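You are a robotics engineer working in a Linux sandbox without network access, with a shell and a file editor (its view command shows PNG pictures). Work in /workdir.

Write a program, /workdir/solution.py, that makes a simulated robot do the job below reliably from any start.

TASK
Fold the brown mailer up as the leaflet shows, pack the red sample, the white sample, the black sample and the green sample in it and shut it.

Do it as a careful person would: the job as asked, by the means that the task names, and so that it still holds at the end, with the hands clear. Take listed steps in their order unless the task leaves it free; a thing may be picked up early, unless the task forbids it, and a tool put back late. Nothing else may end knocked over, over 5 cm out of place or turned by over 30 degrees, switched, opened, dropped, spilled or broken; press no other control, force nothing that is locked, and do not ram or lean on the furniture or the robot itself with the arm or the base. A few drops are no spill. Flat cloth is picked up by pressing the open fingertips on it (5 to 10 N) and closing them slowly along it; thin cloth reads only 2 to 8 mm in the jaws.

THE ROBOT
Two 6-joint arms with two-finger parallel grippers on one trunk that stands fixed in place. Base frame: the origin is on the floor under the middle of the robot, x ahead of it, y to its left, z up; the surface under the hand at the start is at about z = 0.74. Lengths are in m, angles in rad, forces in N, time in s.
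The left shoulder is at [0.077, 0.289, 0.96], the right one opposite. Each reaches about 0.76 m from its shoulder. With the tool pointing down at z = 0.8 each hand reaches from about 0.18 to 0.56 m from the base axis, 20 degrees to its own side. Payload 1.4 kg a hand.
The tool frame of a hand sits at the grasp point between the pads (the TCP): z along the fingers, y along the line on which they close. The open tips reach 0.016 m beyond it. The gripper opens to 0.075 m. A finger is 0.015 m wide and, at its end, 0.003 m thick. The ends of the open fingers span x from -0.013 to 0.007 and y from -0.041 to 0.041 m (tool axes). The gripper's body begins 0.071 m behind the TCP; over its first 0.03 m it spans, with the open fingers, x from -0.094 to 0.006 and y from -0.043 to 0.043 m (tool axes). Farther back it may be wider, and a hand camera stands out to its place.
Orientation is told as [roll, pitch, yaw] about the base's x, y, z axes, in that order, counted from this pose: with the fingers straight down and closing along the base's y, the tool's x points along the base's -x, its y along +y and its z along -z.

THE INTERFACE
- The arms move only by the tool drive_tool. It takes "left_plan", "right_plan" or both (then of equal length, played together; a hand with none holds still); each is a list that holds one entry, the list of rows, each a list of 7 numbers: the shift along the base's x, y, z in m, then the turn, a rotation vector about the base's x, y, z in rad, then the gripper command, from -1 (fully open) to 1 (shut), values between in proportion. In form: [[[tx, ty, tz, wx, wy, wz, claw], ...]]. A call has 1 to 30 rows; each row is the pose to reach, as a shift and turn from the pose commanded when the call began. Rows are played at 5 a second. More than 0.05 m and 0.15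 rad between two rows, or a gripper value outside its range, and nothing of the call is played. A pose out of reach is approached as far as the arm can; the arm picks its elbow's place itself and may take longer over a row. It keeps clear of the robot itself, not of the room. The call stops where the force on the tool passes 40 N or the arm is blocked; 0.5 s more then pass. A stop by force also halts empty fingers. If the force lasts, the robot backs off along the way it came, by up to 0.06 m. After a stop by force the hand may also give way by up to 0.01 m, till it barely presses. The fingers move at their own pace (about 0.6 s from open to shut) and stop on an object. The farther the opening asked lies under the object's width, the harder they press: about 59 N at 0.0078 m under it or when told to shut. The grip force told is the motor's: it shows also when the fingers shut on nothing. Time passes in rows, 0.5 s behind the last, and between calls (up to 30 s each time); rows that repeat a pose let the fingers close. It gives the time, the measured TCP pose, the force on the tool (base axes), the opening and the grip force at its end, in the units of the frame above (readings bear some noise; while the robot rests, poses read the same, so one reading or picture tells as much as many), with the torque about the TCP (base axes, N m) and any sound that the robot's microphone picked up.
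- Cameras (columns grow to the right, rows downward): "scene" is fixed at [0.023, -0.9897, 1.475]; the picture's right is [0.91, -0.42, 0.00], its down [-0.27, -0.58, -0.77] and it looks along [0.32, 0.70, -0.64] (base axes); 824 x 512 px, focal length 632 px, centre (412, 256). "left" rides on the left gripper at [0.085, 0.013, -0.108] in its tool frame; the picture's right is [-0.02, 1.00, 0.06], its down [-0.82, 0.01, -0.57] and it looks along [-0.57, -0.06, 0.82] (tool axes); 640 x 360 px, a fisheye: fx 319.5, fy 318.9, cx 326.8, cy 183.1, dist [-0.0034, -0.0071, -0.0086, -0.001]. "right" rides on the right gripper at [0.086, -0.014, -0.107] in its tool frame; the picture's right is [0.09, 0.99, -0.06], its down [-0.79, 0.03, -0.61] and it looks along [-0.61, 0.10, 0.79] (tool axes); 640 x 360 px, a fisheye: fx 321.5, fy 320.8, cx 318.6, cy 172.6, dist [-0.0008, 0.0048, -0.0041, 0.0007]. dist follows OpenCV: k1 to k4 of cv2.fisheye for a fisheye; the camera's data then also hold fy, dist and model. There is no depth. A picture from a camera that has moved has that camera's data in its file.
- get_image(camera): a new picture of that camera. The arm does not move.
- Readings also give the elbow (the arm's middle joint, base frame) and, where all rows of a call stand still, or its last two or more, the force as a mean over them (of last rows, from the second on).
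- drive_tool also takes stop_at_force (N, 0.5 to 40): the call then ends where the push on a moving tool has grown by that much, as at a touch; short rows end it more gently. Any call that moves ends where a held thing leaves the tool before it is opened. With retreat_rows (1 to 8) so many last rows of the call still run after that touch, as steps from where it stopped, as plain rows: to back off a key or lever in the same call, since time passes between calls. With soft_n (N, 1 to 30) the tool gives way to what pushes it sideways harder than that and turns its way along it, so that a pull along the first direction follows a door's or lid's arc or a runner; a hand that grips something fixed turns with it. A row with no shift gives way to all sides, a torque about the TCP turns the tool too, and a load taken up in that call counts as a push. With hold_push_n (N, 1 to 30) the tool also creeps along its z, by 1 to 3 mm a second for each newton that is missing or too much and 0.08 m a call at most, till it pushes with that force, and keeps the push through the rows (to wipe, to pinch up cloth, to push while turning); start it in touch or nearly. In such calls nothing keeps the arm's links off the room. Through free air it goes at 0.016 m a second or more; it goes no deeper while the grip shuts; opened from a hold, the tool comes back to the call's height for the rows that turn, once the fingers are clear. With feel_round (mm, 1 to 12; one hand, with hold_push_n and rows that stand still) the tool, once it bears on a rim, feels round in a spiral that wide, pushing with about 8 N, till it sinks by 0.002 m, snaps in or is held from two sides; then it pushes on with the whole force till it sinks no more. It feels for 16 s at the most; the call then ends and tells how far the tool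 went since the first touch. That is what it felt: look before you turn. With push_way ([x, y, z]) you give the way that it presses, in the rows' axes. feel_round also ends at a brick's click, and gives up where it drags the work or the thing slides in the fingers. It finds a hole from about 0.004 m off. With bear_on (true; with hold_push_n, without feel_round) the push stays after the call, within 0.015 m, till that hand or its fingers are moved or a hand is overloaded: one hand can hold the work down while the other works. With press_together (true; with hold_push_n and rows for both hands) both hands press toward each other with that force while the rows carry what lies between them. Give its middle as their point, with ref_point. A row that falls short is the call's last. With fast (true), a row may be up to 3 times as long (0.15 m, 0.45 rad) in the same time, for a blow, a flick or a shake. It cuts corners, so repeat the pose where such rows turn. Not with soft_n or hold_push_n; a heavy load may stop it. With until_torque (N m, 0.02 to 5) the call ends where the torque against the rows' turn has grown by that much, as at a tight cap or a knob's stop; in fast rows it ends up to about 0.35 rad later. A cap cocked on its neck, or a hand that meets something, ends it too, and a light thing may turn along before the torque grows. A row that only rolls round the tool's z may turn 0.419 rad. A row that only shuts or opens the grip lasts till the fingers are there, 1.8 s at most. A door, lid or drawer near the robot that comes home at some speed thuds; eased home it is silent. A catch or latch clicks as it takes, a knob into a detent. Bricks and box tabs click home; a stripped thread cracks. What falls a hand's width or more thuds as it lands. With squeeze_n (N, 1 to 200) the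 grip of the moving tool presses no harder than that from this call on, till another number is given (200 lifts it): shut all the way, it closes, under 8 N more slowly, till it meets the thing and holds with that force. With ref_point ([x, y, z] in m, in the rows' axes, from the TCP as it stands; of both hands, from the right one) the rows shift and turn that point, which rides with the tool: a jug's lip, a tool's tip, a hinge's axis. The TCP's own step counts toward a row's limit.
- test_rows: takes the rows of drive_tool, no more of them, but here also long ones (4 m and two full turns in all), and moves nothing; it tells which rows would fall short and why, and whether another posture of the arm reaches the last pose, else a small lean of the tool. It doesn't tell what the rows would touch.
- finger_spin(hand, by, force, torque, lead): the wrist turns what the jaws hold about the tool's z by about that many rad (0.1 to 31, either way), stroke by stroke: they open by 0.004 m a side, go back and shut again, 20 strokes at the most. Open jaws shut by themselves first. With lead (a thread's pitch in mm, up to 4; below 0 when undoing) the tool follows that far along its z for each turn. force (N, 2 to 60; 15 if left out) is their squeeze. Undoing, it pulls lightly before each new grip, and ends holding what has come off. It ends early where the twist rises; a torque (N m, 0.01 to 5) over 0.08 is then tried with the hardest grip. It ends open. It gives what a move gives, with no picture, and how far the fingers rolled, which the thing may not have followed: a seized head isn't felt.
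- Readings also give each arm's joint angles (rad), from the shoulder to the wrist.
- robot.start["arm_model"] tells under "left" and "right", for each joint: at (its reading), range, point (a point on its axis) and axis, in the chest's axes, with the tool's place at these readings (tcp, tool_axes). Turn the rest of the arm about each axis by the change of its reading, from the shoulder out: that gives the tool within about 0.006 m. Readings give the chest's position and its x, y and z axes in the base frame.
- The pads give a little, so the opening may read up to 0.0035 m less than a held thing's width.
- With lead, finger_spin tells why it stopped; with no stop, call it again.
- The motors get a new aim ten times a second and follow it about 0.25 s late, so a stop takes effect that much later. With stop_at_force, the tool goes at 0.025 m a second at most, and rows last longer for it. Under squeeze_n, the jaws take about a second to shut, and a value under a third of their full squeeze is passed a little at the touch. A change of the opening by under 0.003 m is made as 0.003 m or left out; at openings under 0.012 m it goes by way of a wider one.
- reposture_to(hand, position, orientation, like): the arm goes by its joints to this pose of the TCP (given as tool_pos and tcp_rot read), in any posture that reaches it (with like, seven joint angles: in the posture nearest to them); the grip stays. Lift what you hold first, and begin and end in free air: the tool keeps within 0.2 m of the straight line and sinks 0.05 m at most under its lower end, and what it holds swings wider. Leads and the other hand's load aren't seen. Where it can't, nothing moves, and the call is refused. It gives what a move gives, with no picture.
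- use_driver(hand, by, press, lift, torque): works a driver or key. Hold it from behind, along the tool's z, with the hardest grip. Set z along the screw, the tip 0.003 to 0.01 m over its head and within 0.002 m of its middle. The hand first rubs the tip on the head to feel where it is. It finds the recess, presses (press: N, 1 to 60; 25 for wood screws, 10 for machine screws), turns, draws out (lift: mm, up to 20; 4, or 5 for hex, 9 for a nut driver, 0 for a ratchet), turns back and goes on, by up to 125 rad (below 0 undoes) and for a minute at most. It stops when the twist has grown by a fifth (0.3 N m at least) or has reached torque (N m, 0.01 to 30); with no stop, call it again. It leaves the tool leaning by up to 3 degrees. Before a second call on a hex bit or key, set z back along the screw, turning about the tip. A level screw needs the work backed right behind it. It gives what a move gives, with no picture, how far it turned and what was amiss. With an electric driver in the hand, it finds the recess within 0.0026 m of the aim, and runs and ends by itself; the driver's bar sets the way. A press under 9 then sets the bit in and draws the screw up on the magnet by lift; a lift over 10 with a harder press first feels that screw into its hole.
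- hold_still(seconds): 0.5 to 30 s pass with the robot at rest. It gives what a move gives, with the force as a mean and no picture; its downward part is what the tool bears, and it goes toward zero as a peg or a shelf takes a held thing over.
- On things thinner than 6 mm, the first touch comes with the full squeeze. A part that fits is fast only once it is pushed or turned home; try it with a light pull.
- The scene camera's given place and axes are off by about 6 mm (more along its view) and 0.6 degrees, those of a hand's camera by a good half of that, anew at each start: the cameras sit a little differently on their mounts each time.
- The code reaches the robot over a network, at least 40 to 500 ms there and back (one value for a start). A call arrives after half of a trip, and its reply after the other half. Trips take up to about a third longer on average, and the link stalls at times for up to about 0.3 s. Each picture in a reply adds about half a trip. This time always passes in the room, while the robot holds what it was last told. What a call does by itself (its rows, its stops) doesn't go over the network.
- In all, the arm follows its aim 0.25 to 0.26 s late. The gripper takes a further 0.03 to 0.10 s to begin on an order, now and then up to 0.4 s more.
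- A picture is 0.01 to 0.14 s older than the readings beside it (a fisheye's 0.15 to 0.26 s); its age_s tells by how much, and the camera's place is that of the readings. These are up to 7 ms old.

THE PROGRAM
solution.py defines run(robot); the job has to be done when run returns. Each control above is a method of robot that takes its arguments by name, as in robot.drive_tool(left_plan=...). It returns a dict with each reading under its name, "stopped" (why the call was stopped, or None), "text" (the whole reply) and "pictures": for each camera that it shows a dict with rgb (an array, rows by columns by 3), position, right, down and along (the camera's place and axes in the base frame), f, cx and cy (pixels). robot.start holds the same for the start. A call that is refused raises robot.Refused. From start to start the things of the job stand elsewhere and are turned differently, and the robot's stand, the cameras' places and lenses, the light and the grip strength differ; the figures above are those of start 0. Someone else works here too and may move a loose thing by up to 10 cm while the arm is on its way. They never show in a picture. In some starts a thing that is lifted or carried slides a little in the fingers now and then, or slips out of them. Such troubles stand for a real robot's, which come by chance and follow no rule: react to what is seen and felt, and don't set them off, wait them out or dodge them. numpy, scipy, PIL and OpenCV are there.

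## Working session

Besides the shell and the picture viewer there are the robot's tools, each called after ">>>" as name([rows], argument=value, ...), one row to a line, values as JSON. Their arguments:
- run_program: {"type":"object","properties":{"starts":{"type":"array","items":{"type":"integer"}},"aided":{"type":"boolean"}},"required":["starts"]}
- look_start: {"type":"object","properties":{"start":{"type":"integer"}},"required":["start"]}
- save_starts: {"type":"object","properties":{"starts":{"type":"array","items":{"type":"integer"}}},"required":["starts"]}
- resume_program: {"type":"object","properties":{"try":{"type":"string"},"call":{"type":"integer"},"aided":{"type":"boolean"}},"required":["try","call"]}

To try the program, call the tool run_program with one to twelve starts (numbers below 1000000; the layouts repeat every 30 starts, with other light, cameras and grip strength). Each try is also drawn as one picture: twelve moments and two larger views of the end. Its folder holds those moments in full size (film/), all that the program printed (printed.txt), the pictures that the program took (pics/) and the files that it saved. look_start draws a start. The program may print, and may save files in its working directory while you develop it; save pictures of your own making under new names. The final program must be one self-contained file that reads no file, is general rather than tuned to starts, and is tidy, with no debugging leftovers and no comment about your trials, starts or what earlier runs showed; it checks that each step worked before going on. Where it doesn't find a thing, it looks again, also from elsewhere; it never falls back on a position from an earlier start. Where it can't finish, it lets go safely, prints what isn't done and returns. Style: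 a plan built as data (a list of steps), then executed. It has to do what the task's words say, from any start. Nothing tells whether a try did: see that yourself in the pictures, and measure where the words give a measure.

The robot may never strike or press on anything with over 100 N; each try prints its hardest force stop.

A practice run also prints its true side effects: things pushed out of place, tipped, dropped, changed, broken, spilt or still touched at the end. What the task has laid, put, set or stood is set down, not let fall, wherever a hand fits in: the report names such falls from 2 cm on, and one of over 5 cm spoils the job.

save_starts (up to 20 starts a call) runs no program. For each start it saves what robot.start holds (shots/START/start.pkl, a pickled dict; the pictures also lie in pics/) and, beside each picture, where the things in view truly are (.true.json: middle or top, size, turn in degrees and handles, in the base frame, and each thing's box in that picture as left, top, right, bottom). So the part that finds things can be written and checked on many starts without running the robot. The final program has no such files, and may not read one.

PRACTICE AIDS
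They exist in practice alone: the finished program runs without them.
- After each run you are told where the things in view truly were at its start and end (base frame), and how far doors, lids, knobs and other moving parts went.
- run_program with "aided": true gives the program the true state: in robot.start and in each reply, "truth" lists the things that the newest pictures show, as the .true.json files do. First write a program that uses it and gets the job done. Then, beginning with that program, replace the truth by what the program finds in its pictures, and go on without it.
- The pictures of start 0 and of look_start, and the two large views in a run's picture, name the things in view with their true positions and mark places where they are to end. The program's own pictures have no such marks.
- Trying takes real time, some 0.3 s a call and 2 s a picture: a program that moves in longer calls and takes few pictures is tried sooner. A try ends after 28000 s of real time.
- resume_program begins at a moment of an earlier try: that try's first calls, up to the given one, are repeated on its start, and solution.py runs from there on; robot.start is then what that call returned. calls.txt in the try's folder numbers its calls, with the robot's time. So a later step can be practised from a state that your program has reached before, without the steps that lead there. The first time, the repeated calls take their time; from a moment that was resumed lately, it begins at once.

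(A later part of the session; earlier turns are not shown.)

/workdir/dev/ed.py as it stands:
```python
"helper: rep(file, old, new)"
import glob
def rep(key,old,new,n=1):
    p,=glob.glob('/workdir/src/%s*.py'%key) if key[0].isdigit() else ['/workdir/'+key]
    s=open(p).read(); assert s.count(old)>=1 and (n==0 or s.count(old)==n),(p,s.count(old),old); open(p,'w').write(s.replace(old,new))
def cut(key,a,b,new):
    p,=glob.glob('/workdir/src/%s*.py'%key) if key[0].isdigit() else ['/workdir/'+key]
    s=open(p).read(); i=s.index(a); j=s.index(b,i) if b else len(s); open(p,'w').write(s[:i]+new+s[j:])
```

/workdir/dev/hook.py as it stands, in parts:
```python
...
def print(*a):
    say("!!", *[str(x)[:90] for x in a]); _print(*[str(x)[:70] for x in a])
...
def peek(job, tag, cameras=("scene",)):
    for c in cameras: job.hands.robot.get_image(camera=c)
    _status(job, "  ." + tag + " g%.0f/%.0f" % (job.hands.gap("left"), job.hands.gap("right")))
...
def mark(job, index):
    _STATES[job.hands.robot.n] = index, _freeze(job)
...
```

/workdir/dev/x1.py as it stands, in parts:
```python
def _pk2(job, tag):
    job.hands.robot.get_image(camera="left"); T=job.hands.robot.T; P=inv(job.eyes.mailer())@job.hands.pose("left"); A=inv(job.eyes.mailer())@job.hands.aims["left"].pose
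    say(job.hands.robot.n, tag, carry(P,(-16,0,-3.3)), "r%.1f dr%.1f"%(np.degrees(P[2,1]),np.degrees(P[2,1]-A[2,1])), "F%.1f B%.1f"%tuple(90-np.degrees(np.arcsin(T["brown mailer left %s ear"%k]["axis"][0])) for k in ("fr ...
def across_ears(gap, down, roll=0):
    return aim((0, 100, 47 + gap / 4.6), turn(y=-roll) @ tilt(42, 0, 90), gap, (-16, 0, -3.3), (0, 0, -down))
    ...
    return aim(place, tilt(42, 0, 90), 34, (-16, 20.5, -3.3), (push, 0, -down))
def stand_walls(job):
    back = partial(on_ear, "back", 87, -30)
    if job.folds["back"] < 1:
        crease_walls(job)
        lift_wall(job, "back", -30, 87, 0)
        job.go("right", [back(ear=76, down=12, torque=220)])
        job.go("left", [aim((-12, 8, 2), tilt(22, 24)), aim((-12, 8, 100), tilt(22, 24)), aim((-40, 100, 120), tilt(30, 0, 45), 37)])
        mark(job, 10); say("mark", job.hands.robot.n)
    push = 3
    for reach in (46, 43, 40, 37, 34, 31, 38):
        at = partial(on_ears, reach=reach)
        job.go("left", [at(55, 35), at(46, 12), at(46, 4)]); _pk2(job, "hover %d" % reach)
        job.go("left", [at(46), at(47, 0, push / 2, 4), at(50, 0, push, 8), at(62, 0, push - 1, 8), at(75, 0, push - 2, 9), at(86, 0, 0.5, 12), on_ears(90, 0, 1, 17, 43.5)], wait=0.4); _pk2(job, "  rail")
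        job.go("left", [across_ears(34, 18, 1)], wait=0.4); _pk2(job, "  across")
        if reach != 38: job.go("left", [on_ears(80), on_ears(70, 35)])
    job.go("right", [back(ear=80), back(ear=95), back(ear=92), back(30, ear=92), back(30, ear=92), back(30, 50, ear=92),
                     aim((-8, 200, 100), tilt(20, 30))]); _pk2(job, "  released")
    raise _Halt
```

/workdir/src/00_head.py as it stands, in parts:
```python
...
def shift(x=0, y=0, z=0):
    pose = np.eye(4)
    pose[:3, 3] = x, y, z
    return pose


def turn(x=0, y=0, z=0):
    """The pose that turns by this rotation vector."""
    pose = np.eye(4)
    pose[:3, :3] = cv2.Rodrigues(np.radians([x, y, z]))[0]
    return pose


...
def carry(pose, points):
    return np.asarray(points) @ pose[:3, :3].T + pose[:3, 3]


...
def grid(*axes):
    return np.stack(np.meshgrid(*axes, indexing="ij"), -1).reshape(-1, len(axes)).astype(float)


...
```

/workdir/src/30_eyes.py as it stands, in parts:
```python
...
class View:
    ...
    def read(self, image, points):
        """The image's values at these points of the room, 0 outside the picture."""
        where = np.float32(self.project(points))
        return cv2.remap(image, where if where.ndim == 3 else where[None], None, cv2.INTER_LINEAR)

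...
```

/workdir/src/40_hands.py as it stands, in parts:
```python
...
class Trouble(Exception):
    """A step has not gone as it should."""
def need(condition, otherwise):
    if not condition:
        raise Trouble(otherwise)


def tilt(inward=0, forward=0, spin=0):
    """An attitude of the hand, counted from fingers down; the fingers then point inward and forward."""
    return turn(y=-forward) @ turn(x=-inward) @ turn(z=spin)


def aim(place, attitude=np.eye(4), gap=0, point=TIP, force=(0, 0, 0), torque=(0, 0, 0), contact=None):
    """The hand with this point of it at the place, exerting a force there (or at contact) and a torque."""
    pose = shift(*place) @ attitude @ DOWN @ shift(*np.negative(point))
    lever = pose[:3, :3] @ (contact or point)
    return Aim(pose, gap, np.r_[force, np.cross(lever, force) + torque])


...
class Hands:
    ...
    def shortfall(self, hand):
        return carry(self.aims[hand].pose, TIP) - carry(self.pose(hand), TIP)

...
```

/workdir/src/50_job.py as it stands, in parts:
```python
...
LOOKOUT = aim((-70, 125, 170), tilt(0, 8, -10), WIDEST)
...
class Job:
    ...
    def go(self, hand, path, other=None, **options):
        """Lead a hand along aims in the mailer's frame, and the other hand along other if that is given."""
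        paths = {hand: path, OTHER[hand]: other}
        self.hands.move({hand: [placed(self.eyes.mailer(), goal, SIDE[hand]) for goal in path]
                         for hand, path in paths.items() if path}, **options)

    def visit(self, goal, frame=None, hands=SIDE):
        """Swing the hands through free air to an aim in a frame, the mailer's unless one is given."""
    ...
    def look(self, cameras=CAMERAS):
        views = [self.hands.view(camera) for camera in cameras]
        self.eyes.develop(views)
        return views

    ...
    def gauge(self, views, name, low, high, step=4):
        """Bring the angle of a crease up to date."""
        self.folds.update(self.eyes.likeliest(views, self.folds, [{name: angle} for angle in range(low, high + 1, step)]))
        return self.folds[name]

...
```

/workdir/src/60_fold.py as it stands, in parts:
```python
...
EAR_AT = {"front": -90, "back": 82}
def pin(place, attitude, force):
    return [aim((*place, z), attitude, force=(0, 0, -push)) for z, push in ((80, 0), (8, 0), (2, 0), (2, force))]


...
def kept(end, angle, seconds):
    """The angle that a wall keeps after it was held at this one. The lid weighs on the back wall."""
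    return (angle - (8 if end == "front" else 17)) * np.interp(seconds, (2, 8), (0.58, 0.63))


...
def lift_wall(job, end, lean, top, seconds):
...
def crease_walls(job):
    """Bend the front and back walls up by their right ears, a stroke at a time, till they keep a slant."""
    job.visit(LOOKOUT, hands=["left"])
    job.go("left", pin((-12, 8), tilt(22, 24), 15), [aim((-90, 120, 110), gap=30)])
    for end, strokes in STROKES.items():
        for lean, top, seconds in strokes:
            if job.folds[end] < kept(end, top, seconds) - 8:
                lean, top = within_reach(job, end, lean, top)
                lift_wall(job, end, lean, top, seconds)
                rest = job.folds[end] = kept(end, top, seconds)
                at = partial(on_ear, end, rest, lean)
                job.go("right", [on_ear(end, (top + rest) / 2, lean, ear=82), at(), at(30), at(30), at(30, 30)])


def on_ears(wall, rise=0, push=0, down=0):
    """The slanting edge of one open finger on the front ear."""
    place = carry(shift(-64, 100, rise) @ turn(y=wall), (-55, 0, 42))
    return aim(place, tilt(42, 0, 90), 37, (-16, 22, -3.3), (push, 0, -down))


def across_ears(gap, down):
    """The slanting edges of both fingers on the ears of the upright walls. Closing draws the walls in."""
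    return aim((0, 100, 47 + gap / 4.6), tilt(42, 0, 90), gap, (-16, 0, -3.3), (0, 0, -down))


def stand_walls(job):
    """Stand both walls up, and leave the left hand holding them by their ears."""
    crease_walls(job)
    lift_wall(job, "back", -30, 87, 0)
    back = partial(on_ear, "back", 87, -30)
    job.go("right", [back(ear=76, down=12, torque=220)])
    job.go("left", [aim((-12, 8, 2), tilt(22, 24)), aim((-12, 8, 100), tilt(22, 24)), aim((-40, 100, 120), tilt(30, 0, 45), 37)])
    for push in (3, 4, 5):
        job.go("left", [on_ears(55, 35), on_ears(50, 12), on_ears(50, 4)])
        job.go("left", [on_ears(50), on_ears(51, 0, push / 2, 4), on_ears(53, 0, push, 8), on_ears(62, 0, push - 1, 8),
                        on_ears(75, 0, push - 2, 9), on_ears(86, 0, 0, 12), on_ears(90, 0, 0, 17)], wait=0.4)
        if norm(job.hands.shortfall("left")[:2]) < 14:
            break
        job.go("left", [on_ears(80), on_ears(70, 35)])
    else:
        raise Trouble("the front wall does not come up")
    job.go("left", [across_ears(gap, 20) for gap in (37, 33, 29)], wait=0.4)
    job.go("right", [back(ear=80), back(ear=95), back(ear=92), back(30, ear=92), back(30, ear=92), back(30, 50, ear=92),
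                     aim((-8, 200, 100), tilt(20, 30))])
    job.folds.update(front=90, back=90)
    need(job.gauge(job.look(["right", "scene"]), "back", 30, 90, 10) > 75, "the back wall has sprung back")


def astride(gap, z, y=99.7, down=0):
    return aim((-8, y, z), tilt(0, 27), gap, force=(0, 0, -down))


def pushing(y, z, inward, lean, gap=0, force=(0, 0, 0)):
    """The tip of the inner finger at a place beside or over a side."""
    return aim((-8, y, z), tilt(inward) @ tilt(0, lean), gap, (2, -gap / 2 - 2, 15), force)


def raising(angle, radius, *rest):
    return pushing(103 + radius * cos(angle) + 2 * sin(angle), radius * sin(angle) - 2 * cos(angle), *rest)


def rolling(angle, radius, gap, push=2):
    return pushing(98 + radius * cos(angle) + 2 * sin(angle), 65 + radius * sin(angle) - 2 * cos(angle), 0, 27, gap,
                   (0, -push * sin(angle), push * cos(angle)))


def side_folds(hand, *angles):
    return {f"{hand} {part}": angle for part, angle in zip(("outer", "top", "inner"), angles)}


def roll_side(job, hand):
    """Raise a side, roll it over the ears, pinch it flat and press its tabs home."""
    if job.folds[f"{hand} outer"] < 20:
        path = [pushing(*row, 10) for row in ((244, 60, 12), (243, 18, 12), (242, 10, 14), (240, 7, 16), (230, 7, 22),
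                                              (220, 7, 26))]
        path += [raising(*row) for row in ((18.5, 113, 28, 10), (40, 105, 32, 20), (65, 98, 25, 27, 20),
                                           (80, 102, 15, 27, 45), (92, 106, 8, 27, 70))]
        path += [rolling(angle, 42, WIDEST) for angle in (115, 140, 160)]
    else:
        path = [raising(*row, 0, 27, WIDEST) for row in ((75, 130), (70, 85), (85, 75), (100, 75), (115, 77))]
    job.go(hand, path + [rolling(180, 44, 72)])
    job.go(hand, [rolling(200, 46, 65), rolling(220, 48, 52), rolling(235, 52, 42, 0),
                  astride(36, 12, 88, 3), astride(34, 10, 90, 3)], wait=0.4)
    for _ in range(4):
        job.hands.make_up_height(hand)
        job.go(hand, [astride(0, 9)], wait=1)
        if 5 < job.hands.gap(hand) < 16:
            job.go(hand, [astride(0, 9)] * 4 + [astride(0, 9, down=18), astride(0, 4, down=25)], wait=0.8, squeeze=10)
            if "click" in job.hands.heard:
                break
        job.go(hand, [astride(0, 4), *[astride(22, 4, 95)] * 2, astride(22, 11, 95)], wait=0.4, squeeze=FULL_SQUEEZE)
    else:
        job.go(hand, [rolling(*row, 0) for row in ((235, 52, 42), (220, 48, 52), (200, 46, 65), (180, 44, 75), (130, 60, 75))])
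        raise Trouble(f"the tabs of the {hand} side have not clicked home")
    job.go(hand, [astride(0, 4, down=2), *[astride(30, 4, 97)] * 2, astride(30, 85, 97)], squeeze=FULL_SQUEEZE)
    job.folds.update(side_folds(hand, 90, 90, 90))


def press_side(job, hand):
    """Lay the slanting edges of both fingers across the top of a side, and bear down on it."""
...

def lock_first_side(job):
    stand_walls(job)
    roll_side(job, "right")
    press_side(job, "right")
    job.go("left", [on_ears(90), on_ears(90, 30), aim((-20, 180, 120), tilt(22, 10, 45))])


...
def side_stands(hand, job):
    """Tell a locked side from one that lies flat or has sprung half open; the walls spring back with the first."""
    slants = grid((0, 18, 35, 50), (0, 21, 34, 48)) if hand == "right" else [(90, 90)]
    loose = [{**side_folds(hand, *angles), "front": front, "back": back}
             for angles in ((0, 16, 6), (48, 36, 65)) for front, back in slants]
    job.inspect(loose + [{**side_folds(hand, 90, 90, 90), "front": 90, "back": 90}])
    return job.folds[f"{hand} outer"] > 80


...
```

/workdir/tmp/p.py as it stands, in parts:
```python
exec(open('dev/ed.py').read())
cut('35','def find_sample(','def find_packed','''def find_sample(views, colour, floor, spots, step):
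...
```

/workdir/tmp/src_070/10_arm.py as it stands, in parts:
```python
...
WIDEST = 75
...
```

```bash
cd /workdir && python - <<'E'
s=open('dev/x1.py').read()
a=s.index('def across_ears'); b=s.index('def stand_walls')
s=s[:a]+'''def across_ears(gap, down):
    return aim((0, 100, 58), tilt(42, 0, 90), gap, (-16, 0, -3.3), (0, 0, -down))
def on_ears(wall, rise=0, push=0, down=0, reach=31):
    place = carry(shift(-64, 100, rise) @ turn(y=wall), (-58, 0, reach))
    return aim(place, tilt(42, 0, 90), 60, (-16, 33.5, -3.3), (push, 0, -down))
'''+s[b:]
a=s.index('    push = 3'); b=s.index('    job.go("right", [back(ear=80)')
s=s[:a]+'''    push = 4
    for reach in (27, 40, 36, 32, 28, 24, 31):
        at = partial(on_ears, reach=reach)
        job.go("left", [at(55, 30)], wait=0.2)
        w = job.gauge(job.look(["left"]), "front", 30, 70, 2)
        job.go("left", [at(w, 12), at(w, 5)]); _pk2(job, "hover %d w%d" % (reach, w))
        job.go("left", [at(w, 2), at(w + 1, 0, push / 2, 3), at(w + 4, 0, push, 6), at(w + 16, 0, push - 1, 8), at(78, 0, push - 2, 9), at(86, 0, 0.5, 11), at(90, 0, 0, 13)], wait=0.4); _pk2(job, "  rail")
        job.go("left", [across_ears(60, 20), across_ears(55, 20)], wait=0.4); _pk2(job, "  across")
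        if reach != 31: job.go("left", [on_ears(80), on_ears(70, 35)])
'''+s[b:]
open('dev/x1.py','w').write(s)
E
dev/build from=076_start26:124 dev/x1.py
```

```text
resume runs/076_start26 124 step 10
```

>>> resume_program(try="076_start26", call=124, aided=true)

```text
start 26: the program ran to its end; ended at 323 s after 67 calls; force stops 0; side effects: sample box left front ear is still touched; sample box left back ear is still touched; picture: runs/078_start26/film.png
truly, at the start (base frame, m): brown mailer middle [0.41, 0.069, 0.738], turned -92.0 degrees; red sample middle [0.392, 0.388, 0.745], turned 0.0 degrees; brown mailer inside top [0.414, 0.069, 0.739], turned -92.0 degrees; white sample middle [0.592, 0.298, 0.745], turned -43.0 degrees; black sample middle [0.585, -0.261, 0.745], turned -169.0 degrees; green sample middle [0.493, -0.345, 0.745], turned 89.0 degrees; brown mailer left front ear middle [0.321, 0.201, 0.738], turned to -0.0 degrees (shut 90.0, open 0.0); brown mailer left outer wall middle [0.415, 0.204, 0.738], turned to 0.0 degrees (shut 90.0, open 0.0); brown mailer left wall top middle [0.416, 0.239, 0.738], turned to 0.0 degrees (shut 90.0, open 0.0); brown mailer left inner wall middle [0.418, 0.273, 0.738], turned to 0.0 degrees (shut 90.0, open 0.0); brown mailer front wall middle [0.315, 0.073, 0.738], turned to 0.0 degrees (shut 90.0, open 0.0); brown mailer left back ear middle [0.509, 0.194, 0.738], turned to 0.0 degrees (shut 90.0, open 0.0); brown mailer back wall middle [0.506, 0.066, 0.738], turned to -0.0 degrees (shut 90.0, open 0.0); brown mailer right front ear middle [0.311, -0.056, 0.738], turned to -0.0 degrees (shut 90.0, open 0.0); brown mailer left lid wing middle [0.605, 0.178, 0.738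], turned to 0.0 degrees (shut 90.0, open 0.0); brown mailer right outer wall middle [0.405, -0.066, 0.738], turned to 0.0 degrees (shut 90.0, open 0.0)
truly, at the end (base frame, m): brown mailer middle [0.39, 0.0, 0.738], turned -90.0 degrees; red sample middle [0.392, 0.388, 0.745], turned 0.0 degrees; brown mailer inside top [0.394, 0.0, 0.739], turned -90.0 degrees; white sample middle [0.592, 0.298, 0.745], turned -43.0 degrees; black sample middle [0.585, -0.261, 0.745], turned -169.0 degrees; green sample middle [0.493, -0.345, 0.745], turned 89.0 degrees; brown mailer left back ear middle [0.425, 0.098, 0.769], turned to 94.3 degrees (shut 90.0, open 0.0); brown mailer left front ear middle [0.352, 0.1, 0.769], turned to 88.2 degrees (shut 90.0, open 0.0); brown mailer left outer wall middle [0.389, 0.135, 0.738], turned to 0.1 degrees (shut 90.0, open 0.0); brown mailer left lid wing middle [0.457, 0.116, 0.865], turned to 0.0 degrees (shut 90.0, open 0.0); brown mailer right inner wall middle [0.391, -0.202, 0.752], turned to 6.2 degrees (shut 90.0, open 0.0); brown mailer back wall middle [0.455, 0.0, 0.77], turned to 88.3 degrees (shut 90.0, open 0.0); brown mailer left wall top middle [0.388, 0.17, 0.739], turned to 15.6 degrees (shut 90.0, open 0.0); brown mailer front wall middle [0.324, -0.001, 0.769], turned to 87.8 degrees (shut 90.0, open 0.0); brown mailer lid middle [0.457, 0.0, 0.863], turned to -0.1 degrees (shut 90.0, open 0.0); brown mailer right wall top middle [0.391, -0.17, 0.739], turned to 16.0 degrees (shut 90.0, open 0.0)
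truly, parts that move: brown mailer left front ear turns from 90 (shut) to 0 (open) degrees: -0 at the start, -0 to 96.4 on the way, 88.2 at the end; brown mailer left outer wall turns from 90 (shut) to 0 (open) degrees: 0 at the start, 0 to 0.1 on the way, 0.1 at the end; brown mailer left wall top turns from 90 (shut) to 0 (open) degrees: 0 at the start, 0 to 15.6 on the way, 15.6 at the end; brown mailer left inner wall turns from 90 (shut) to 0 (open) degrees: 0 at the start, 0 to 0 on the way, 0 at the end; brown mailer front wall turns from 90 (shut) to 0 (open) degrees: 0 at the start, 0 to 87.8 on the way, 87.8 at the end; brown mailer left back ear turns from 90 (shut) to 0 (open) degrees: 0 at the start, 0 to 104.4 on the way, 94.3 at the end; brown mailer back wall turns from 90 (shut) to 0 (open) degrees: -0 at the start, -0 to 88.3 on the way, 88.3 at the end; brown mailer right front ear turns from 90 (shut) to 0 (open) degrees: -0 at the start, -0 to 86.8 on the way, 86.8 at the end
```

```bash
cd /workdir && dev/o 078 all
```

```text
17:21
== 078_start26
   gauge front 46 true None
131 hover 27 w46 [-54.1  98.8  66.3] r0.2 dr0.2 F44.8 B86.0 lfe90 lbe90
133   rail [-0.8 98.2 61.4] r-1.9 dr-1.9 F92.3 B86.0 lfe96 lbe91
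135   across [-2.2 99.6 59.4] r-0.6 dr-0.6 F92.3 B86.6 lfe95 lbe91
   gauge front 54 true 45.0
140 hover 40 w54 [-35.5  98.3  74.8] r0.7 dr0.7 F50.9 B86.6 lfe90 lbe90
142   rail [ 12.2 101.5  61.1] r-3.5 dr-3.5 F86.0 B86.6 lfe86 lbe103
144   across [ 10.7 101.2  58. ] r-4.1 dr-4.1 F81.4 B86.6 lfe90 lbe104
149 hover 36 w52 [-39.2 100.1  72.5] r-0.1 dr-0.1 F50.9 B86.6 lfe89 lbe90
151   rail [  8.8 101.   61.1] r-3.3 dr-3.3 F89.4 B86.6 lfe89 lbe97
153   across [  8.2 102.   58.7] r-3.4 dr-3.4 F83.1 B87.1 lfe90 lbe97
158 hover 32 w52 [-42.3  99.   71.3] r0.3 dr0.3 F51.7 B87.1 lfe91 lbe90
160   rail [  4.6 101.4  61.1] r-2.8 dr-2.8 F92.3 B87.1 lfe88 lbe95
162   across [  4.8 102.7  59.3] r-2.8 dr-2.8 F86.0 B87.7 lfe88 lbe94
167 hover 28 w50 [-47.8  98.2  69.7] r0.3 dr0.3 F52.4 B87.7 lfe90 lbe90
169   rail [ -1.5 100.1  61.2] r-2.0 dr-2.0 F92.3 B87.7 lfe90 lbe94
171   across [ -1.  100.5  59.9] r-1.3 dr-1.3 F90.6 B87.7 lfe90 lbe94
176 hover 24 w50 [-51.3  97.6  66.8] r0.4 dr0.4 F51.7 B87.7 lfe93 lbe90
178   rail [-6.1 98.6 60.9] r-0.9 dr-0.9 F92.3 B87.7 lfe96 lbe91
180   across [-4.4 99.9 59.8] r0.2 dr0.2 F90.0 B87.7 lfe93 lbe91
185 hover 31 w52 [-42.7  97.7  71.2] r0.2 dr0.2 F53.1 B87.7 lfe91 lbe90
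187   rail [  2.8 100.6  61. ] r-2.3 dr-2.3 F92.3 B87.7 lfe88 lbe95
189   across [  3.5 100.9  59.3] r-2.3 dr-2.3 F87.7 B88.3 lfe88 lbe94
191   released [  3.6 100.8  59.3] r-2.3 dr-2.3 F87.7 B88.3 lfe88 lbe94
halt
real 133s cpu 1s
```

```bash
cd /workdir && python - <<'E'
exec(open('dev/ed.py').read())
rep('60','''    job.visit(LOOKOUT, hands=["left"])
    job.go("left", pin((-12, 8), tilt(22, 24), 15), [aim((-90, 120, 110), gap=30)])
    for end, strokes''','''    job.go("right", [aim((-90, 120, 120), gap=30)])
    for end, strokes''')
cut('60','def on_ears(','def astride(','''def on_ears(wall, rise=0, push=0, down=0):
    """The slanting edge of one open finger on the front ear."""
    place = carry(shift(-64, 100, rise) @ turn(y=wall), (-58, 0, 26))
    return aim(place, tilt(42, 0, 90), 66, (-16, 36.5, -3.3), (push, 0, -down))


def across_ears(gap, down):
    """The slanting edges of both fingers on the ears of the upright walls. Closing draws the walls in."""
    return aim((0, 100, 58), tilt(42, 0, 90), gap, (-16, 0, -3.3), (0, 0, -down))


def stand_walls(job):
    """Stand both walls up, and leave the left hand holding them by their ears."""
    lift_wall(job, "back", -30, 87, 0)
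    back = partial(on_ear, "back", 87, -30)
    job.go("right", [back(ear=76, down=12, torque=220)])
    job.go("left", [aim((-12, 8, z), tilt(22, 24)) for z in (2, 100)] + [aim((-40, 100, 120), tilt(30, 0, 45), 66)])
    for push in (4, 5, 6):
        job.go("left", [on_ears(55, 35)], wait=0.2)
        slant = job.gauge(job.look(["left"]), "front", 36, 60, 2)
        job.go("left", [on_ears(slant, 12), on_ears(slant, 5), on_ears(slant, 2), on_ears(slant + 1, 0, push / 2, 3),
                        on_ears(slant + 4, 0, push, 6), on_ears(slant + 16, 0, push - 1, 8), on_ears(78, 0, push - 2, 9),
                        on_ears(86, 0, 0.5, 11), on_ears(90, 0, 0, 13)], wait=0.4)
        if norm(job.hands.shortfall("left")[:2]) < 12:
            break
        job.go("left", [on_ears(80), on_ears(70, 35)])
    else:
        raise Trouble("the front wall does not come up")
    job.go("left", [across_ears(66, 20), across_ears(62, 20)], wait=0.4)
    job.go("right", [back(ear=80), back(ear=95), back(ear=92), back(30, ear=92), back(30, ear=92), back(30, 50, ear=92),
                     aim((-8, 200, 125), tilt(20, 30))])
    job.folds.update(front=90, back=90)
    views = job.look(["left"])
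    for end in EAR_AT:
        need(job.gauge(views, end, 30, 90, 20) > 80, f"the {end} wall has sprung back")


''')
cut('60','def roll_side(','    job.go(hand, [rolling(200','''def unroll_side(job, hand):
    """If a side has sprung back half rolled, open it and hold it flat for a while."""
    if job.folds[f"{hand} outer"] > 20:
        path = [pushing(*row, 20) for row in ((52, 130, 20), (52, 64, 20), (110, 64, 5), (160, 38, 0), (190, 34, 0),
                                              (204, 18, 0), (208, 8, 0), (208, 3, 0))]
        job.go(hand, path + [pushing(208, 2, 0, 20, 0, (0, 0, -8))], wait=10)
        job.go(hand, path[:3:-1] + [pushing(160, 50, 0, 20), pushing(150, 120, 0, 20)])
        job.folds.update(side_folds(hand, 15, 20, 30))


def roll_side(job, hand):
    """Raise a side, roll it over the ears, pinch it flat and press its tabs home."""
    path = [pushing(*row, 10) for row in ((244, 110, 12), (243, 18, 12), (242, 10, 14), (240, 7, 16), (230, 7, 22), (220, 7, 26))]
    path += [raising(*row) for row in ((18.5, 113, 28, 10), (40, 105, 32, 20), (65, 98, 25, 27, 20), (80, 102, 15, 27, 45),
                                       (92, 106, 8, 27, 70))]
    job.go(hand, path + [rolling(angle, 42, WIDEST) for angle in (115, 140, 160)] + [rolling(180, 44, 72)])
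''')
rep('60','''def lock_first_side(job):
    stand_walls(job)''','''def lock_first_side(job):
    job.visit(LOOKOUT)
    job.go("left", pin((-12, 8), tilt(22, 24), 15))
    unroll_side(job, "right")
    crease_walls(job)
    stand_walls(job)''')
rep('60','''    press_side(job, "right")
    roll_side(job, "left")''','''    press_side(job, "right")
    unroll_side(job, "left")
    roll_side(job, "left")''')
E
cat > dev/x2.py <<'E'

# make the first roll of each side fail, to try the recovery
_roll0, _failed = roll_side, set()
def roll_side(job, hand):
    if hand in _failed: return _roll0(job, hand)
    _failed.add(hand); peek(job, "walls", ("scene", "left", "right")); mu = job.hands.make_up_height
    def bad(h):
        del job.hands.make_up_height
        job.go(hand, [astride(0, 16)], wait=20); job.go(hand, [astride(22, 14, 95)] * 2)
        job.go(hand, [rolling(*row, 0) for row in ((235, 52, 42), (220, 48, 52), (200, 46, 65), (180, 44, 75), (130, 60, 75))])
        raise Trouble("fake")
    job.hands.make_up_height = bad
    _roll0(job, hand)
_un0 = unroll_side
def unroll_side(job, hand):
    if hand in _failed: mark(job, 10 + (hand == "left")); peek(job, "before unroll %d" % job.folds[hand + " outer"], ("scene", hand))
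    _un0(job, hand)
    if hand in _failed: peek(job, "unrolled", ("scene", hand))
E
dev/build from=074_start4:124 last=11 dev/x2.py
```

```text
resume runs/074_start4 124 step 10
```

>>> resume_program(try="074_start4", call=124, aided=true)

```text
start 4: the program ran to its end; ended at 656 s after 182 calls; force stops 0; side effects: none; picture: runs/079_start4/film.png
truly, at the start (base frame, m): brown mailer middle [0.285, 0.037, 0.732], turned -86.0 degrees; red sample middle [0.247, -0.27, 0.739], turned -11.0 degrees; brown mailer inside top [0.289, 0.037, 0.733], turned -86.0 degrees; white sample middle [0.402, -0.172, 0.739], turned -16.0 degrees; black sample middle [0.559, 0.238, 0.739], turned -161.0 degrees; green sample middle [0.372, 0.416, 0.739], turned -46.0 degrees; brown mailer left back ear middle [0.37, 0.171, 0.732], turned to 0.0 degrees (shut 90.0, open 0.0); brown mailer left wall top middle [0.274, 0.206, 0.732], turned to 0.0 degrees (shut 90.0, open 0.0); brown mailer right outer wall middle [0.293, -0.098, 0.732], turned to 0.0 degrees (shut 90.0, open 0.0); brown mailer left outer wall middle [0.276, 0.171, 0.732], turned to 0.0 degrees (shut 90.0, open 0.0); brown mailer left inner wall middle [0.272, 0.24, 0.732], turned to 0.0 degrees (shut 90.0, open 0.0); brown mailer right front ear middle [0.199, -0.098, 0.732], turned to -0.0 degrees (shut 90.0, open 0.0); brown mailer right wall top middle [0.295, -0.133, 0.732], turned to 0.0 degrees (shut 90.0, open 0.0); brown mailer right inner wall middle [0.297, -0.167, 0.732], turned to 0.0 degrees (shut 90.0, open 0.0); brown mailer left lid wing middle [0.468, 0.164, 0.732], turned to 0.0 degrees (shut 90.0, open 0.0); brown mailer front wall middle [0.189, 0.031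, 0.732], turned to 0.0 degrees (shut 90.0, open 0.0)
truly, at the end (base frame, m): brown mailer middle [0.381, 0.069, 0.732], turned -88.0 degrees; red sample middle [0.247, -0.27, 0.739], turned -11.0 degrees; brown mailer inside top [0.385, 0.069, 0.733], turned -88.0 degrees; white sample middle [0.426, -0.316, 0.739], turned -16.0 degrees; black sample middle [0.562, 0.332, 0.739], turned -161.0 degrees; green sample middle [0.476, 0.386, 0.739], turned -46.0 degrees; brown mailer left front ear middle [0.318, 0.166, 0.773], turned to 90.2 degrees (shut 90.0, open 0.0); brown mailer left inner wall middle [0.373, 0.27, 0.747], turned to 6.9 degrees (shut 90.0, open 0.0); brown mailer left wall top middle [0.374, 0.238, 0.733], turned to 16.5 degrees (shut 90.0, open 0.0); brown mailer left outer wall middle [0.376, 0.204, 0.732], turned to 0.2 degrees (shut 90.0, open 0.0); brown mailer right inner wall middle [0.387, -0.114, 0.777], turned to 33.4 degrees (shut 90.0, open 0.0); brown mailer left back ear middle [0.444, 0.171, 0.774], turned to 90.0 degrees (shut 90.0, open 0.0); brown mailer front wall middle [0.298, 0.066, 0.757], turned to 52.9 degrees (shut 90.0, open 0.0); brown mailer right wall top middle [0.387, -0.099, 0.747], turned to 21.1 degrees (shut 90.0, open 0.0); brown mailer right front ear middle [0.325, -0.033, 0.773], turned to 90.1 degrees (shut 90.0, open 0.0); brown mailer left lid wing middle [0.534, 0.19, 0.818], turned to 0.0 degrees (shut 90.0, open 0.0)
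truly, parts that move: brown mailer left back ear turns from 90 (shut) to 0 (open) degrees: 0 at the start, 0 to 100.7 on the way, 90 at the end; brown mailer left wall top turns from 90 (shut) to 0 (open) degrees: 0 at the start, 0 to 40.3 on the way, 16.5 at the end; brown mailer right outer wall turns from 90 (shut) to 0 (open) degrees: 0 at the start, 0 to 90.4 on the way, 11.9 at the end; brown mailer left outer wall turns from 90 (shut) to 0 (open) degrees: 0 at the start, 0 to 0.4 on the way, 0.2 at the end; brown mailer left inner wall turns from 90 (shut) to 0 (open) degrees: 0 at the start, 0 to 23.1 on the way, 6.9 at the end; brown mailer right front ear turns from 90 (shut) to 0 (open) degrees: -0 at the start, -0 to 92.3 on the way, 90.1 at the end; brown mailer right wall top turns from 90 (shut) to 0 (open) degrees: 0 at the start, -4.9 to 98.5 on the way, 21.1 at the end; brown mailer right inner wall turns from 90 (shut) to 0 (open) degrees: 0 at the start, 0 to 109.2 on the way, 33.4 at the end
stand the walls up and lock the right side: fake
stand the walls up and lock the right side: the tabs of the right side
stand the walls up and lock the right side: the tabs of the right side
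stand the walls up and lock the right side: the tabs of the right side
Not done: stand the walls up and lock the right side; lock the left side
```

```bash
cd /workdir && dev/o 079 all
```

```text
17:35
== 079_start4
#160 347s   .walls g61/0 | [380  68   2 733] err[ 1.4  0.6 -0.2  0.6] F91 B87 lfe96 lbe90 lT16 rI7
!! stand the walls up and lock the right side: fake
#181 405s   .before unroll 48 g0/75 | [382  67   3 733] err[ 5.  -0.2 -0.2  0.6] F53 B45 lfe89 lbe86 lI7 rfe89 rbe86 rO48 rT44 rI58
#187 424s   .unrolled g0/0 | [382  67   3 733] err[ 5.  -0.2 -0.2  0.6] rO11 rT10 rI21
   gauge front 46 true 52.8
!! stand the walls up and lock the right side: the tabs of the right side have not clicked ho
#228 504s   .before unroll 0 g0/75 | [383  67   2 733] err[ 4.8 -1.  -0.6  0.6] rbe90 rT21 rI33
#230 504s   .unrolled g0/75 | [383  67   2 733] err[ 4.8 -1.  -0.6  0.6]
   gauge front 46 true 52.8
   gauge back 90 true 83.1
!! stand the walls up and lock the right side: the tabs of the right side have not clicked ho
#270 583s   .before unroll 0 g0/75 | [384  67   2 733] err[ 5.5 -0.9  0.3  0.6] lbe90
#272 583s   .unrolled g0/75 | [384  67   2 733] err[ 5.5 -0.9  0.3  0.6]
   gauge front 46 true 52.9
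   gauge back 90 true 83.2
!! stand the walls up and lock the right side: the tabs of the right side have not clicked ho
#306 656s 10 stand the walls up and l | [384  67   2 733] err[ 3.5 -1.9  0.3  0.6]
!! Not done: stand the walls up and lock the right side; lock the left side
real 534s cpu 4s
```

```bash
cd /workdir && dev/tr 079 146 160;  dev/tr 079 187 222; dev/pics 079 149-158 190-203
```

```text
146 lift_wall R 45,-107,40 g2  | rbe76 B74
147 crease_wa R 72,-104,71 g30  | rbe88 B33
148 lift_wall R 78,-101,45 g2  |
149 lift_wall R 36,-108,33 g2 F4,3,1  | rbe76 B87
150 stand_wal L -16,10,1 g0 F0,1,15 R 33,-108,30 g2 F-1,1,11  |
151 stand_wal L -40,101,120 g66  |
152 stand_wal L -40,75,95 g66  |
154 stand_wal L 0,74,60 g66 F-1,0,15 R 33,-108,30 g2 F2,1,9  | lfe97
155 stand_wal L 1,74,59 g62 F-2,0,22 R 32,-108,30 g2 F-1,1,9  |
156 stand_wal R -8,-201,126 g0  | F91

188 crease_wa R -89,-119,121 g30  |
189 lift_wall R 67,-101,46 g2  |
190 lift_wall R 36,-108,37 g2 F-2,0,6  | rbe76 B84
191 stand_wal R 33,-108,34 g2 F-3,-2,13  |
192 stand_wal L -39,101,121 g66 F-4,-2,-1  |
193 stand_wal L -39,75,95 g66  |
195 stand_wal L -8,73,60 g66 F-6,0,16  | lfe93 lbe90
196 stand_wal L -7,73,60 g61 F-6,1,23 R 33,-108,34 g2 F-2,-1,10  |
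197 stand_wal R -7,-202,126 g0  | F88
199 roll_side R -13,-96,60 g72  | rbe90 rO23 rI34 rT22
200 roll_side R -15,-96,4 g33  | rO6
201 make_up_h  |
202 make_up_h R -7,-89,9 g33  | rO12
203 roll_side L -7,73,60 g61 F-3,0,22 R -7,-99,8 g2  |
204 roll_side R -9,-97,8 g22  | lfe96
205 make_up_h R -5,-94,14 g22  |
206 make_up_h  |
207 make_up_h  |
208 roll_side R -7,-99,12 g2  |
209 roll_side R -8,-97,9 g22  |
210 make_up_h R -5,-94,12 g22  |
211 roll_side R -4,-98,12 g2 F-1,2,4  |
212 roll_side R -8,-97,9 g22  |
213 roll_side R -7,-99,9 g2  |
214 roll_side R -9,-97,8 g22  |
215 roll_side R -6,-102,110 g75  |
216 let_go L -8,69,69 g75  | lbe93 F77
217 let_go L -6,148,140 g75  | lfe90 lbe88
218 let_go R -57,-101,208 g75  | F53
219 visit L -111,208,198 g75  |
220 visit R -139,-331,197 g75  |
221 visit L -71,125,169 g75 R -71,-123,170 g75  |
```

View /workdir/tmp/a.png

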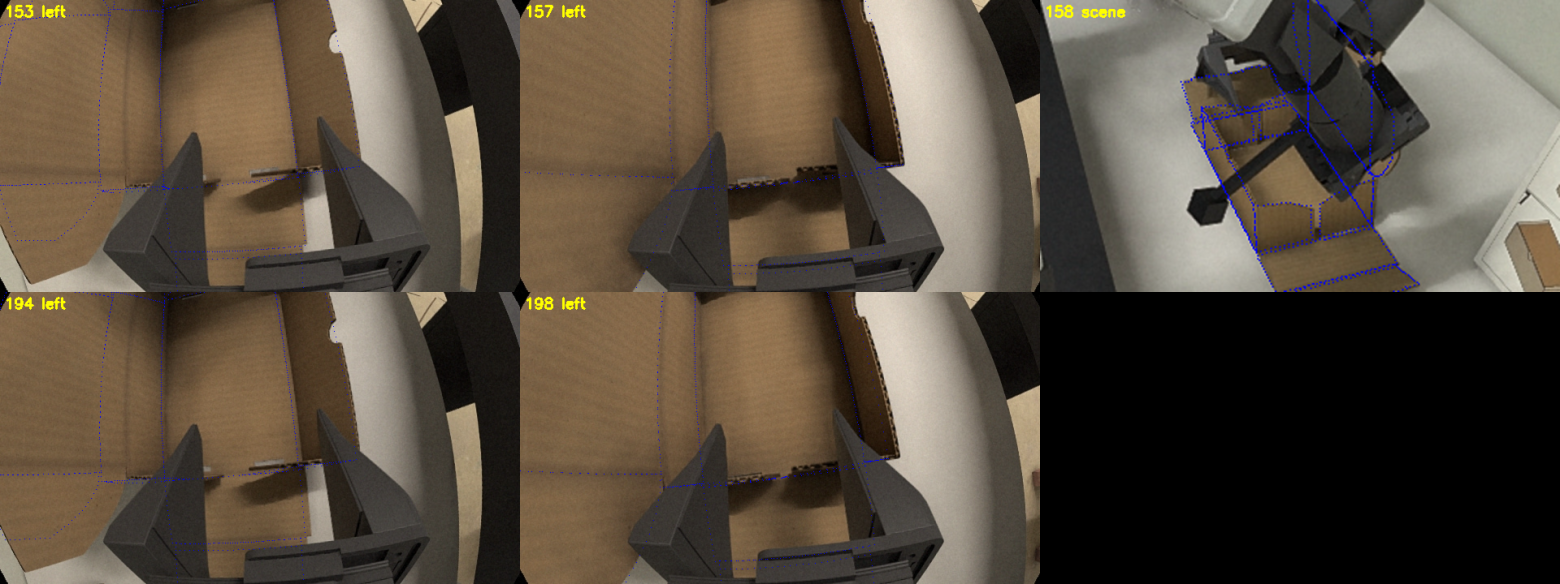

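```bash
cd /workdir && python - <<'E'
exec(open('dev/ed.py').read())
cut('60','def roll_side(','    job.go(hand, [rolling(200','''def roll_side(job, hand):
    """Raise a side, roll it over the ears, pinch it flat and press its tabs home."""
    path = [pushing(*row, 10) for row in ((244, 110, 12), (243, 18, 12), (242, 10, 14), (240, 7, 16), (230, 7, 22), (220, 7, 26))]
    path += [raising(18.5, 113, 28, 10), raising(40, 105, 32, 20), raising(65, 98, 25, 27, 20)]
    if job.folds[f"{hand} inner"] < 15:
        path += [raising(80, 102, 15, 27, 45), raising(92, 106, 8, 27, 70)]
        path += [rolling(*row) for row in ((115, 42, 75), (140, 42, 75), (160, 42, 75), (180, 44, 72))]
    else:  # creases that were bent before give too little grip so far out
        path += [raising(80, 92, 15, 27, 45), raising(92, 90, 8, 27, 60)]
        path += [rolling(*row, 3) for row in ((120, 28, 60), (145, 29, 60), (165, 31, 60), (185, 35, 60))]
    job.go(hand, path)
''')
rep('60','(8 if end == "front" else 17)','(8 if end == "front" else 20)')
rep('60','''grid((0, 18, 35, 50), (0, 21, 34, 48))''','''grid((0, 18, 35, 51), (0, 20, 32, 44))''')
rep('60','''((0, 16, 6), (48, 36, 65))''','''((0, 16, 6), (12, 18, 28), (14, 34, 64), (48, 38, 62))''')
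rep('60','''    if job.folds[f"{hand} outer"] > 20:
        path = [pushing''','''    if job.folds[f"{hand} inner"] > 45:
        path = [pushing''')
rep('60','side_folds(hand, 15, 20, 30)','side_folds(hand, 12, 18, 28)')
E
sed -i 's/_failed = roll_side, set()/_failed = roll_side, {"right"}/' dev/x2.py; python - <<'E'
import pickle
S=pickle.load(open('/workdir/runs/079_start4/states.pkl','rb')); print({k:S[k][0] for k in S})
E
dev/build from=079_start4:179 last=11 dev/x2.py
```

```text
{127: 10, 179: 10, 226: 10, 268: 10, 306: 11}
resume runs/079_start4 179 step 10
```

>>> resume_program(try="079_start4", call=179, aided=true)

```text
start 4: the program ran to its end; ended at 801 s after 189 calls; force stops 0; side effects: none; picture: runs/080_start4/film.png
truly, at the start (base frame, m): brown mailer middle [0.285, 0.037, 0.732], turned -86.0 degrees; red sample middle [0.247, -0.27, 0.739], turned -11.0 degrees; brown mailer inside top [0.289, 0.037, 0.733], turned -86.0 degrees; white sample middle [0.402, -0.172, 0.739], turned -16.0 degrees; black sample middle [0.559, 0.238, 0.739], turned -161.0 degrees; green sample middle [0.372, 0.416, 0.739], turned -46.0 degrees; brown mailer left back ear middle [0.37, 0.171, 0.732], turned to 0.0 degrees (shut 90.0, open 0.0); brown mailer left wall top middle [0.274, 0.206, 0.732], turned to 0.0 degrees (shut 90.0, open 0.0); brown mailer right outer wall middle [0.293, -0.098, 0.732], turned to 0.0 degrees (shut 90.0, open 0.0); brown mailer left outer wall middle [0.276, 0.171, 0.732], turned to 0.0 degrees (shut 90.0, open 0.0); brown mailer left inner wall middle [0.272, 0.24, 0.732], turned to 0.0 degrees (shut 90.0, open 0.0); brown mailer right front ear middle [0.199, -0.098, 0.732], turned to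 -0.0 degrees (shut 90.0, open 0.0); brown mailer right wall top middle [0.295, -0.133, 0.732], turned to 0.0 degrees (shut 90.0, open 0.0); brown mailer right inner wall middle [0.297, -0.167, 0.732], turned to 0.0 degrees (shut 90.0, open 0.0); brown mailer left lid wing middle [0.468, 0.164, 0.732], turned to 0.0 degrees (shut 90.0, open 0.0); brown mailer front wall middle [0.189, 0.031, 0.732], turned to 0.0 degrees (shut 90.0, open 0.0)
truly, at the end (base frame, m): brown mailer middle [0.383, 0.062, 0.732], turned -86.0 degrees; red sample middle [0.247, -0.27, 0.739], turned -11.0 degrees; brown mailer inside top [0.386, 0.062, 0.733], turned -86.0 degrees; white sample middle [0.426, -0.316, 0.739], turned -16.0 degrees; black sample middle [0.562, 0.332, 0.739], turned -161.0 degrees; green sample middle [0.476, 0.386, 0.739], turned -46.0 degrees; brown mailer left front ear middle [0.317, 0.158, 0.773], turned to 89.5 degrees (shut 90.0, open 0.0); brown mailer left inner wall middle [0.369, 0.263, 0.746], turned to 6.9 degrees (shut 90.0, open 0.0); brown mailer left wall top middle [0.371, 0.231, 0.733], turned to 16.5 degrees (shut 90.0, open 0.0); brown mailer left outer wall middle [0.373, 0.196, 0.732], turned to 0.1 degrees (shut 90.0, open 0.0); brown mailer left back ear middle [0.441, 0.167, 0.774], turned to 88.5 degrees (shut 90.0, open 0.0); brown mailer right inner wall middle [0.393, -0.097, 0.781], turned to 36.1 degrees (shut 90.0, open 0.0); brown mailer front wall middle [0.3, 0.056, 0.757], turned to 53.3 degrees (shut 90.0, open 0.0); brown mailer right wall top middle [0.394, -0.104, 0.748], turned to 56.9 degrees (shut 90.0, open 0.0); brown mailer right front ear middle [0.33, -0.042, 0.773], turned to 90.1 degrees (shut 90.0, open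 0.0); brown mailer left lid wing middle [0.53, 0.187, 0.819], turned to 0.0 degrees (shut 90.0, open 0.0)
truly, parts that move: brown mailer left back ear turns from 90 (shut) to 0 (open) degrees: 0 at the start, 0 to 96 on the way, 88.5 at the end; brown mailer left wall top turns from 90 (shut) to 0 (open) degrees: 0 at the start, 0 to 16.5 on the way, 16.5 at the end; brown mailer right outer wall turns from 90 (shut) to 0 (open) degrees: 0 at the start, 0 to 90.4 on the way, 11.9 at the end; brown mailer left outer wall turns from 90 (shut) to 0 (open) degrees: 0 at the start, 0 to 0.3 on the way, 0.1 at the end; brown mailer left inner wall turns from 90 (shut) to 0 (open) degrees: 0 at the start, 0 to 6.9 on the way, 6.9 at the end; brown mailer right front ear turns from 90 (shut) to 0 (open) degrees: -0 at the start, -0 to 93.3 on the way, 90.1 at the end; brown mailer right wall top turns from 90 (shut) to 0 (open) degrees: 0 at the start, -5.2 to 101.4 on the way, 56.9 at the end; brown mailer right inner wall turns from 90 (shut) to 0 (open) degrees: 0 at the start, 0 to 109.2 on the way, 36.1 at the end
stand the walls up and lock the right side: the tabs of the right side
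stand the walls up and lock the right side: the tabs of the right side
stand the walls up and lock the right side: the tabs of the right side
stand the walls up and lock the right side: the tabs of the right side
Not done: stand the walls up and lock the right side; lock the left side
```

```bash
cd /workdir && dev/o 080 all; cat src/70_lid.py
```

```text
17:51
== 080_start4
#187 416s   .before unroll 48 g0/75 | [382  67   3 733] err[ 4.   0.8 -0.2  0.6] F53 B45 lfe89 lbe86 lT16 lI7 rfe89 rbe86 rO48 rT44 rI58
#193 435s   .unrolled g0/0 | [382  67   3 733] err[ 4.   0.8 -0.2  0.6] rO12 rT9 rI21
!! stand the walls up and lock the right side: the tabs of the right side have not clicked ho
#236 516s   .before unroll 14 g0/74 | [383  63   3 733] err[ 4.  -3.5 -0.2  0.6] rbe90 rT47 rI45
#242 536s   .unrolled g0/0 | [383  63   3 733] err[ 4.  -3.5 -0.2  0.6] rT13 rI18
!! stand the walls up and lock the right side: the tabs of the right side have not clicked ho
#284 616s   .before unroll 14 g0/75 | [384  61   4 733] err[ 4.3 -3.5 -0.4  0.6] rT52 rI40
#290 635s   .unrolled g0/0 | [384  61   4 733] err[ 4.3 -3.5 -0.4  0.6] rT12 rI18
!! stand the walls up and lock the right side: the tabs of the right side have not clicked ho
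#328 710s   .before unroll 14 g0/75 | [386  61   3 733] err[ 5.  -3.4 -0.6  0.6] lbe89 rT54 rI40
#334 729s   .unrolled g0/0 | [386  61   3 733] err[ 5.  -3.4 -0.6  0.6] rT10 rI20
!! stand the walls up and lock the right side: the tabs of the right side have not clicked ho
#368 801s 10 stand the walls up and l | [386  61   3 733] err[ 3.  -1.4 -0.6  0.6] rT57 rI36
!! Not done: stand the walls up and lock the right side; lock the left side
real 531s cpu 4s
# ---------------------------------------------------------------- shutting the lid

LID_HINGE, LID = shift(64, 0, 63.2), 124.3
TUCK_AT, FORK = 40, 62
ABOVE_LID = aim((-20, 110, 190), tilt(20, 8, -70), WIDEST)


def at_lid(before, y, up, inward, gap, forward=0, front_finger=False, force=(0, 0, 0), torque=0):
    """The hand coming from the side at the upright lid, its jaws closing across the lid."""
    return aim(carry(LID_HINGE, (-before, y, up)), tilt(inward, forward, 90), gap,
               (2, front_finger * (gap / 2 + 1.5), 15), force, (0, torque, 0))


def on_lid(gap=0, y=77, down=0, torque=0):
    return at_lid(0, y, 70, 65, gap, force=(0, 0, -down), torque=torque)


def on_flap(angle, gap=0, reach=28, y=52, down=0, torque=0):
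    return at_lid(reach * sin(angle), y, LID + reach * cos(angle), 55, gap, angle, force=(0, 0, -down),
                  torque=down * reach * sin(angle) - torque)


def over_wing(before, gap=WIDEST):
    return at_lid(before, 120, 135, 50, gap)


def behind_wing(angle, radius, gap, off=3, push=0):
    return at_lid(radius * sin(angle) - off * cos(angle), 92 + radius * cos(angle) + off * sin(angle), 68,
                  np.interp(angle, (30, 110), (48, 60)), gap, 0, True, (-push * cos(angle), -push * sin(angle), 0))


def fold_wing(job, hand):
    """Push a wing round and pinch it against the lid for a moment, so that it springs back to square."""
    at = behind_wing
    job.go(hand, [over_wing(0), over_wing(-57), at(0, 44, 75, 18)])
    job.go(hand, [at(0, 44, 75)] + [at(angle, 44, 75, push=2.5) for angle in (10, 30, 50)], speed=60)
    job.go(hand, [at(70, 44, 70, push=3), at(90, 44, 60, push=3), at(105, 42, 50, push=3), at(120, 42, 40, push=1.5),
                  at(135, 42, 33), at(150, 40, 23)], speed=60)
    job.go(hand, [at(180, 35, 0, 1.5)], wait=0.6)
    pinched = job.hands.gap(hand)
    job.go(hand, [at(150, 40, 26), at(120, 42, 46), at(95, 42, 60), at(60, 60, 75)])
    need(3.5 < pinched < 14, f"the {hand} wing was not folded over")
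    job.folds[f"{hand} wing"] = 92


def crease_lid(job):
    job.visit(over_wing(70))
    job.go("left", [over_wing(0, 60), on_lid(60, 95), on_lid(60)], wait=0.2)
    job.go("left", [on_lid()], wait=0.6)
    job.holds_card("left", "lid")
    job.go("left", [on_lid(down=6)])
    fold_wing(job, "right")
    job.go("right", [on_flap(0, 60, 35, 120), on_flap(0, 60), on_flap(0, 60), on_flap(0)], wait=0.6)
    job.holds_card("right", "flap")
    job.go("right", [on_flap(angle, torque=200) for angle in (15, 35, 55, 75, 84)], [on_lid(down=6, torque=200)], wait=3)
    job.go("right", [on_flap(65, torque=100), on_flap(44)], [on_lid(down=6)])
    job.folds["flap"] = 44
    job.go("right", [on_flap(44, down=6)], [on_lid(), on_lid(40), on_lid(40), on_lid(50, 100)])
    fold_wing(job, "left")
    job.go("right", [on_flap(44), on_flap(44, 50), on_flap(44, 50), on_flap(44, 50, 35, 120), over_wing(90)], [over_wing(90)])


def lid_creased(job):
    views = job.inspect()
    job.gauge(views, "lid", -20, 40, 2)
    job.gauge(views, "flap", 0, 90)
    return all([job.gauge(views, f"{hand} wing", 0, 120, 6) > 60 for hand in SIDE])


def on_rim(rise, out=0, down=0):
    return aim((-28, 100 + out, 64.5 + rise), tilt(55, 0, 90), 50, (-2, 0, 16), (0, 0, -down))


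def tucking(lid, flap, forward, bend=0, close=0, off=2):
    """The front fingertip on the flap, with the force that gives the torques bend at the flap and close at the lid."""
    frame = LID_HINGE @ turn(y=-lid) @ shift(z=LID) @ turn(y=-flap)
    across = bend / TUCK_AT
    along = (close - across * (TUCK_AT + LID * cos(flap))) / (LID * sin(flap))
    return aim(carry(frame, (off, 0, TUCK_AT)), tilt(26, forward, -90), FORK, (4, -FORK / 2 - 1, 16),
               frame[:3, :3] @ (-across, 0, along))


def pressing(lid, forward, push, gap=WIDEST, off=2):
    """The rear fingertip on the middle of the lid."""
    frame = LID_HINGE @ turn(y=-lid)
    return aim(carry(frame, (off, 0, LID / 2)), tilt(26, forward, -90), gap, (4, gap / 2 + 1, 16),
               frame[:3, :3] @ (-push, 0, 0))


def forking(lid, bend, push=3.7):
    """The front fingertip on the bent flap and the rear one on the lid, each pushing square on its panel."""
    front = tucking(lid, 112, lid - 51, bend, -bend / 6)
    return front._replace(wrench=front.wrench + pressing(lid, lid - 51, push, FORK).wrench)


def tuck_flap(job):
    """Lead the lid down by its flap and bend that on the way, so that it comes down behind the front wall."""
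    job.go("left", [on_rim(70, 22), on_rim(25, 18), on_rim(12), on_rim(6), on_rim(2), on_rim(0), on_rim(0, down=15)])
    need(job.hands.shortfall("left")[2] < 15, "the fingers have slipped off the rim")
    job.visit(aim((-20, 110, 265), tilt(20, 15, -45), WIDEST), hands=["right"])
    lid, flap = job.folds["lid"], job.folds["flap"]
    job.go("right", [tucking(lid, flap, 8, off=30), tucking(lid, flap, 8, off=12)])
    job.go("right", [tucking(lid + (48 - lid) * down, flap + (110 - flap) * bent, *rest) for down, bent, *rest in (
        (0, 0, 8), (0.29, 0.06, 6, 60, 190), (0.46, 0.33, 3, 120, 200), (0.62, 0.55, 0, 170, 200),
        (0.81, 0.77, 0, 185, 200), (1, 1, 2, 200, 200))], speed=50)
    for bend in (225, 265, 305, 350):
        job.go("right", [forking(54, bend)], speed=50)
        if job.hands.shortfall("right") @ job.eyes.mailer()[:3, :3] @ (cos(14), 0, -sin(14)) < 2:
            break
    else:
        raise Trouble("the flap does not bend")
    job.go("right", [forking(62, bend), forking(73, bend, 4.5)], speed=50)
    job.go("right", [pressing(76, 14, 4.5), pressing(80, 6, 5), pressing(85, 0, 5)], speed=50)
    job.go("right", [pressing(90, -4, 6)], [on_rim(0), on_rim(15, 20), on_rim(60, 25)], speed=80)


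def shut_lid(job):
    if job.folds["flap"] < 88:
        tuck_flap(job)
    else:
        job.visit(ABOVE_LID, hands=["right"])
        job.go("right", [pressing(job.folds["lid"], 0, 0, off=off) for off in (50, 20, 2)] + [pressing(90, -4, 6)], speed=50)
    job.go("right", [pressing(90, -4, 14)], speed=50, wait=8)
    job.go("right", [pressing(90, -4, 0), pressing(90, 0, 0, off=80), ABOVE_LID])


def lid_is_shut(job):
    tucked = [{"lid": lid, "flap": np.interp(lid, (64, 78, 91), (102, 99, 89))} for lid in range(64, 93, 2)]
    untucked = [{"lid": lid, "flap": flap} for lid, flap in grid(range(0, 67, 6), range(30, 81, 10))]
    job.inspect(tucked + untucked)
    return job.folds["lid"] > 85
```

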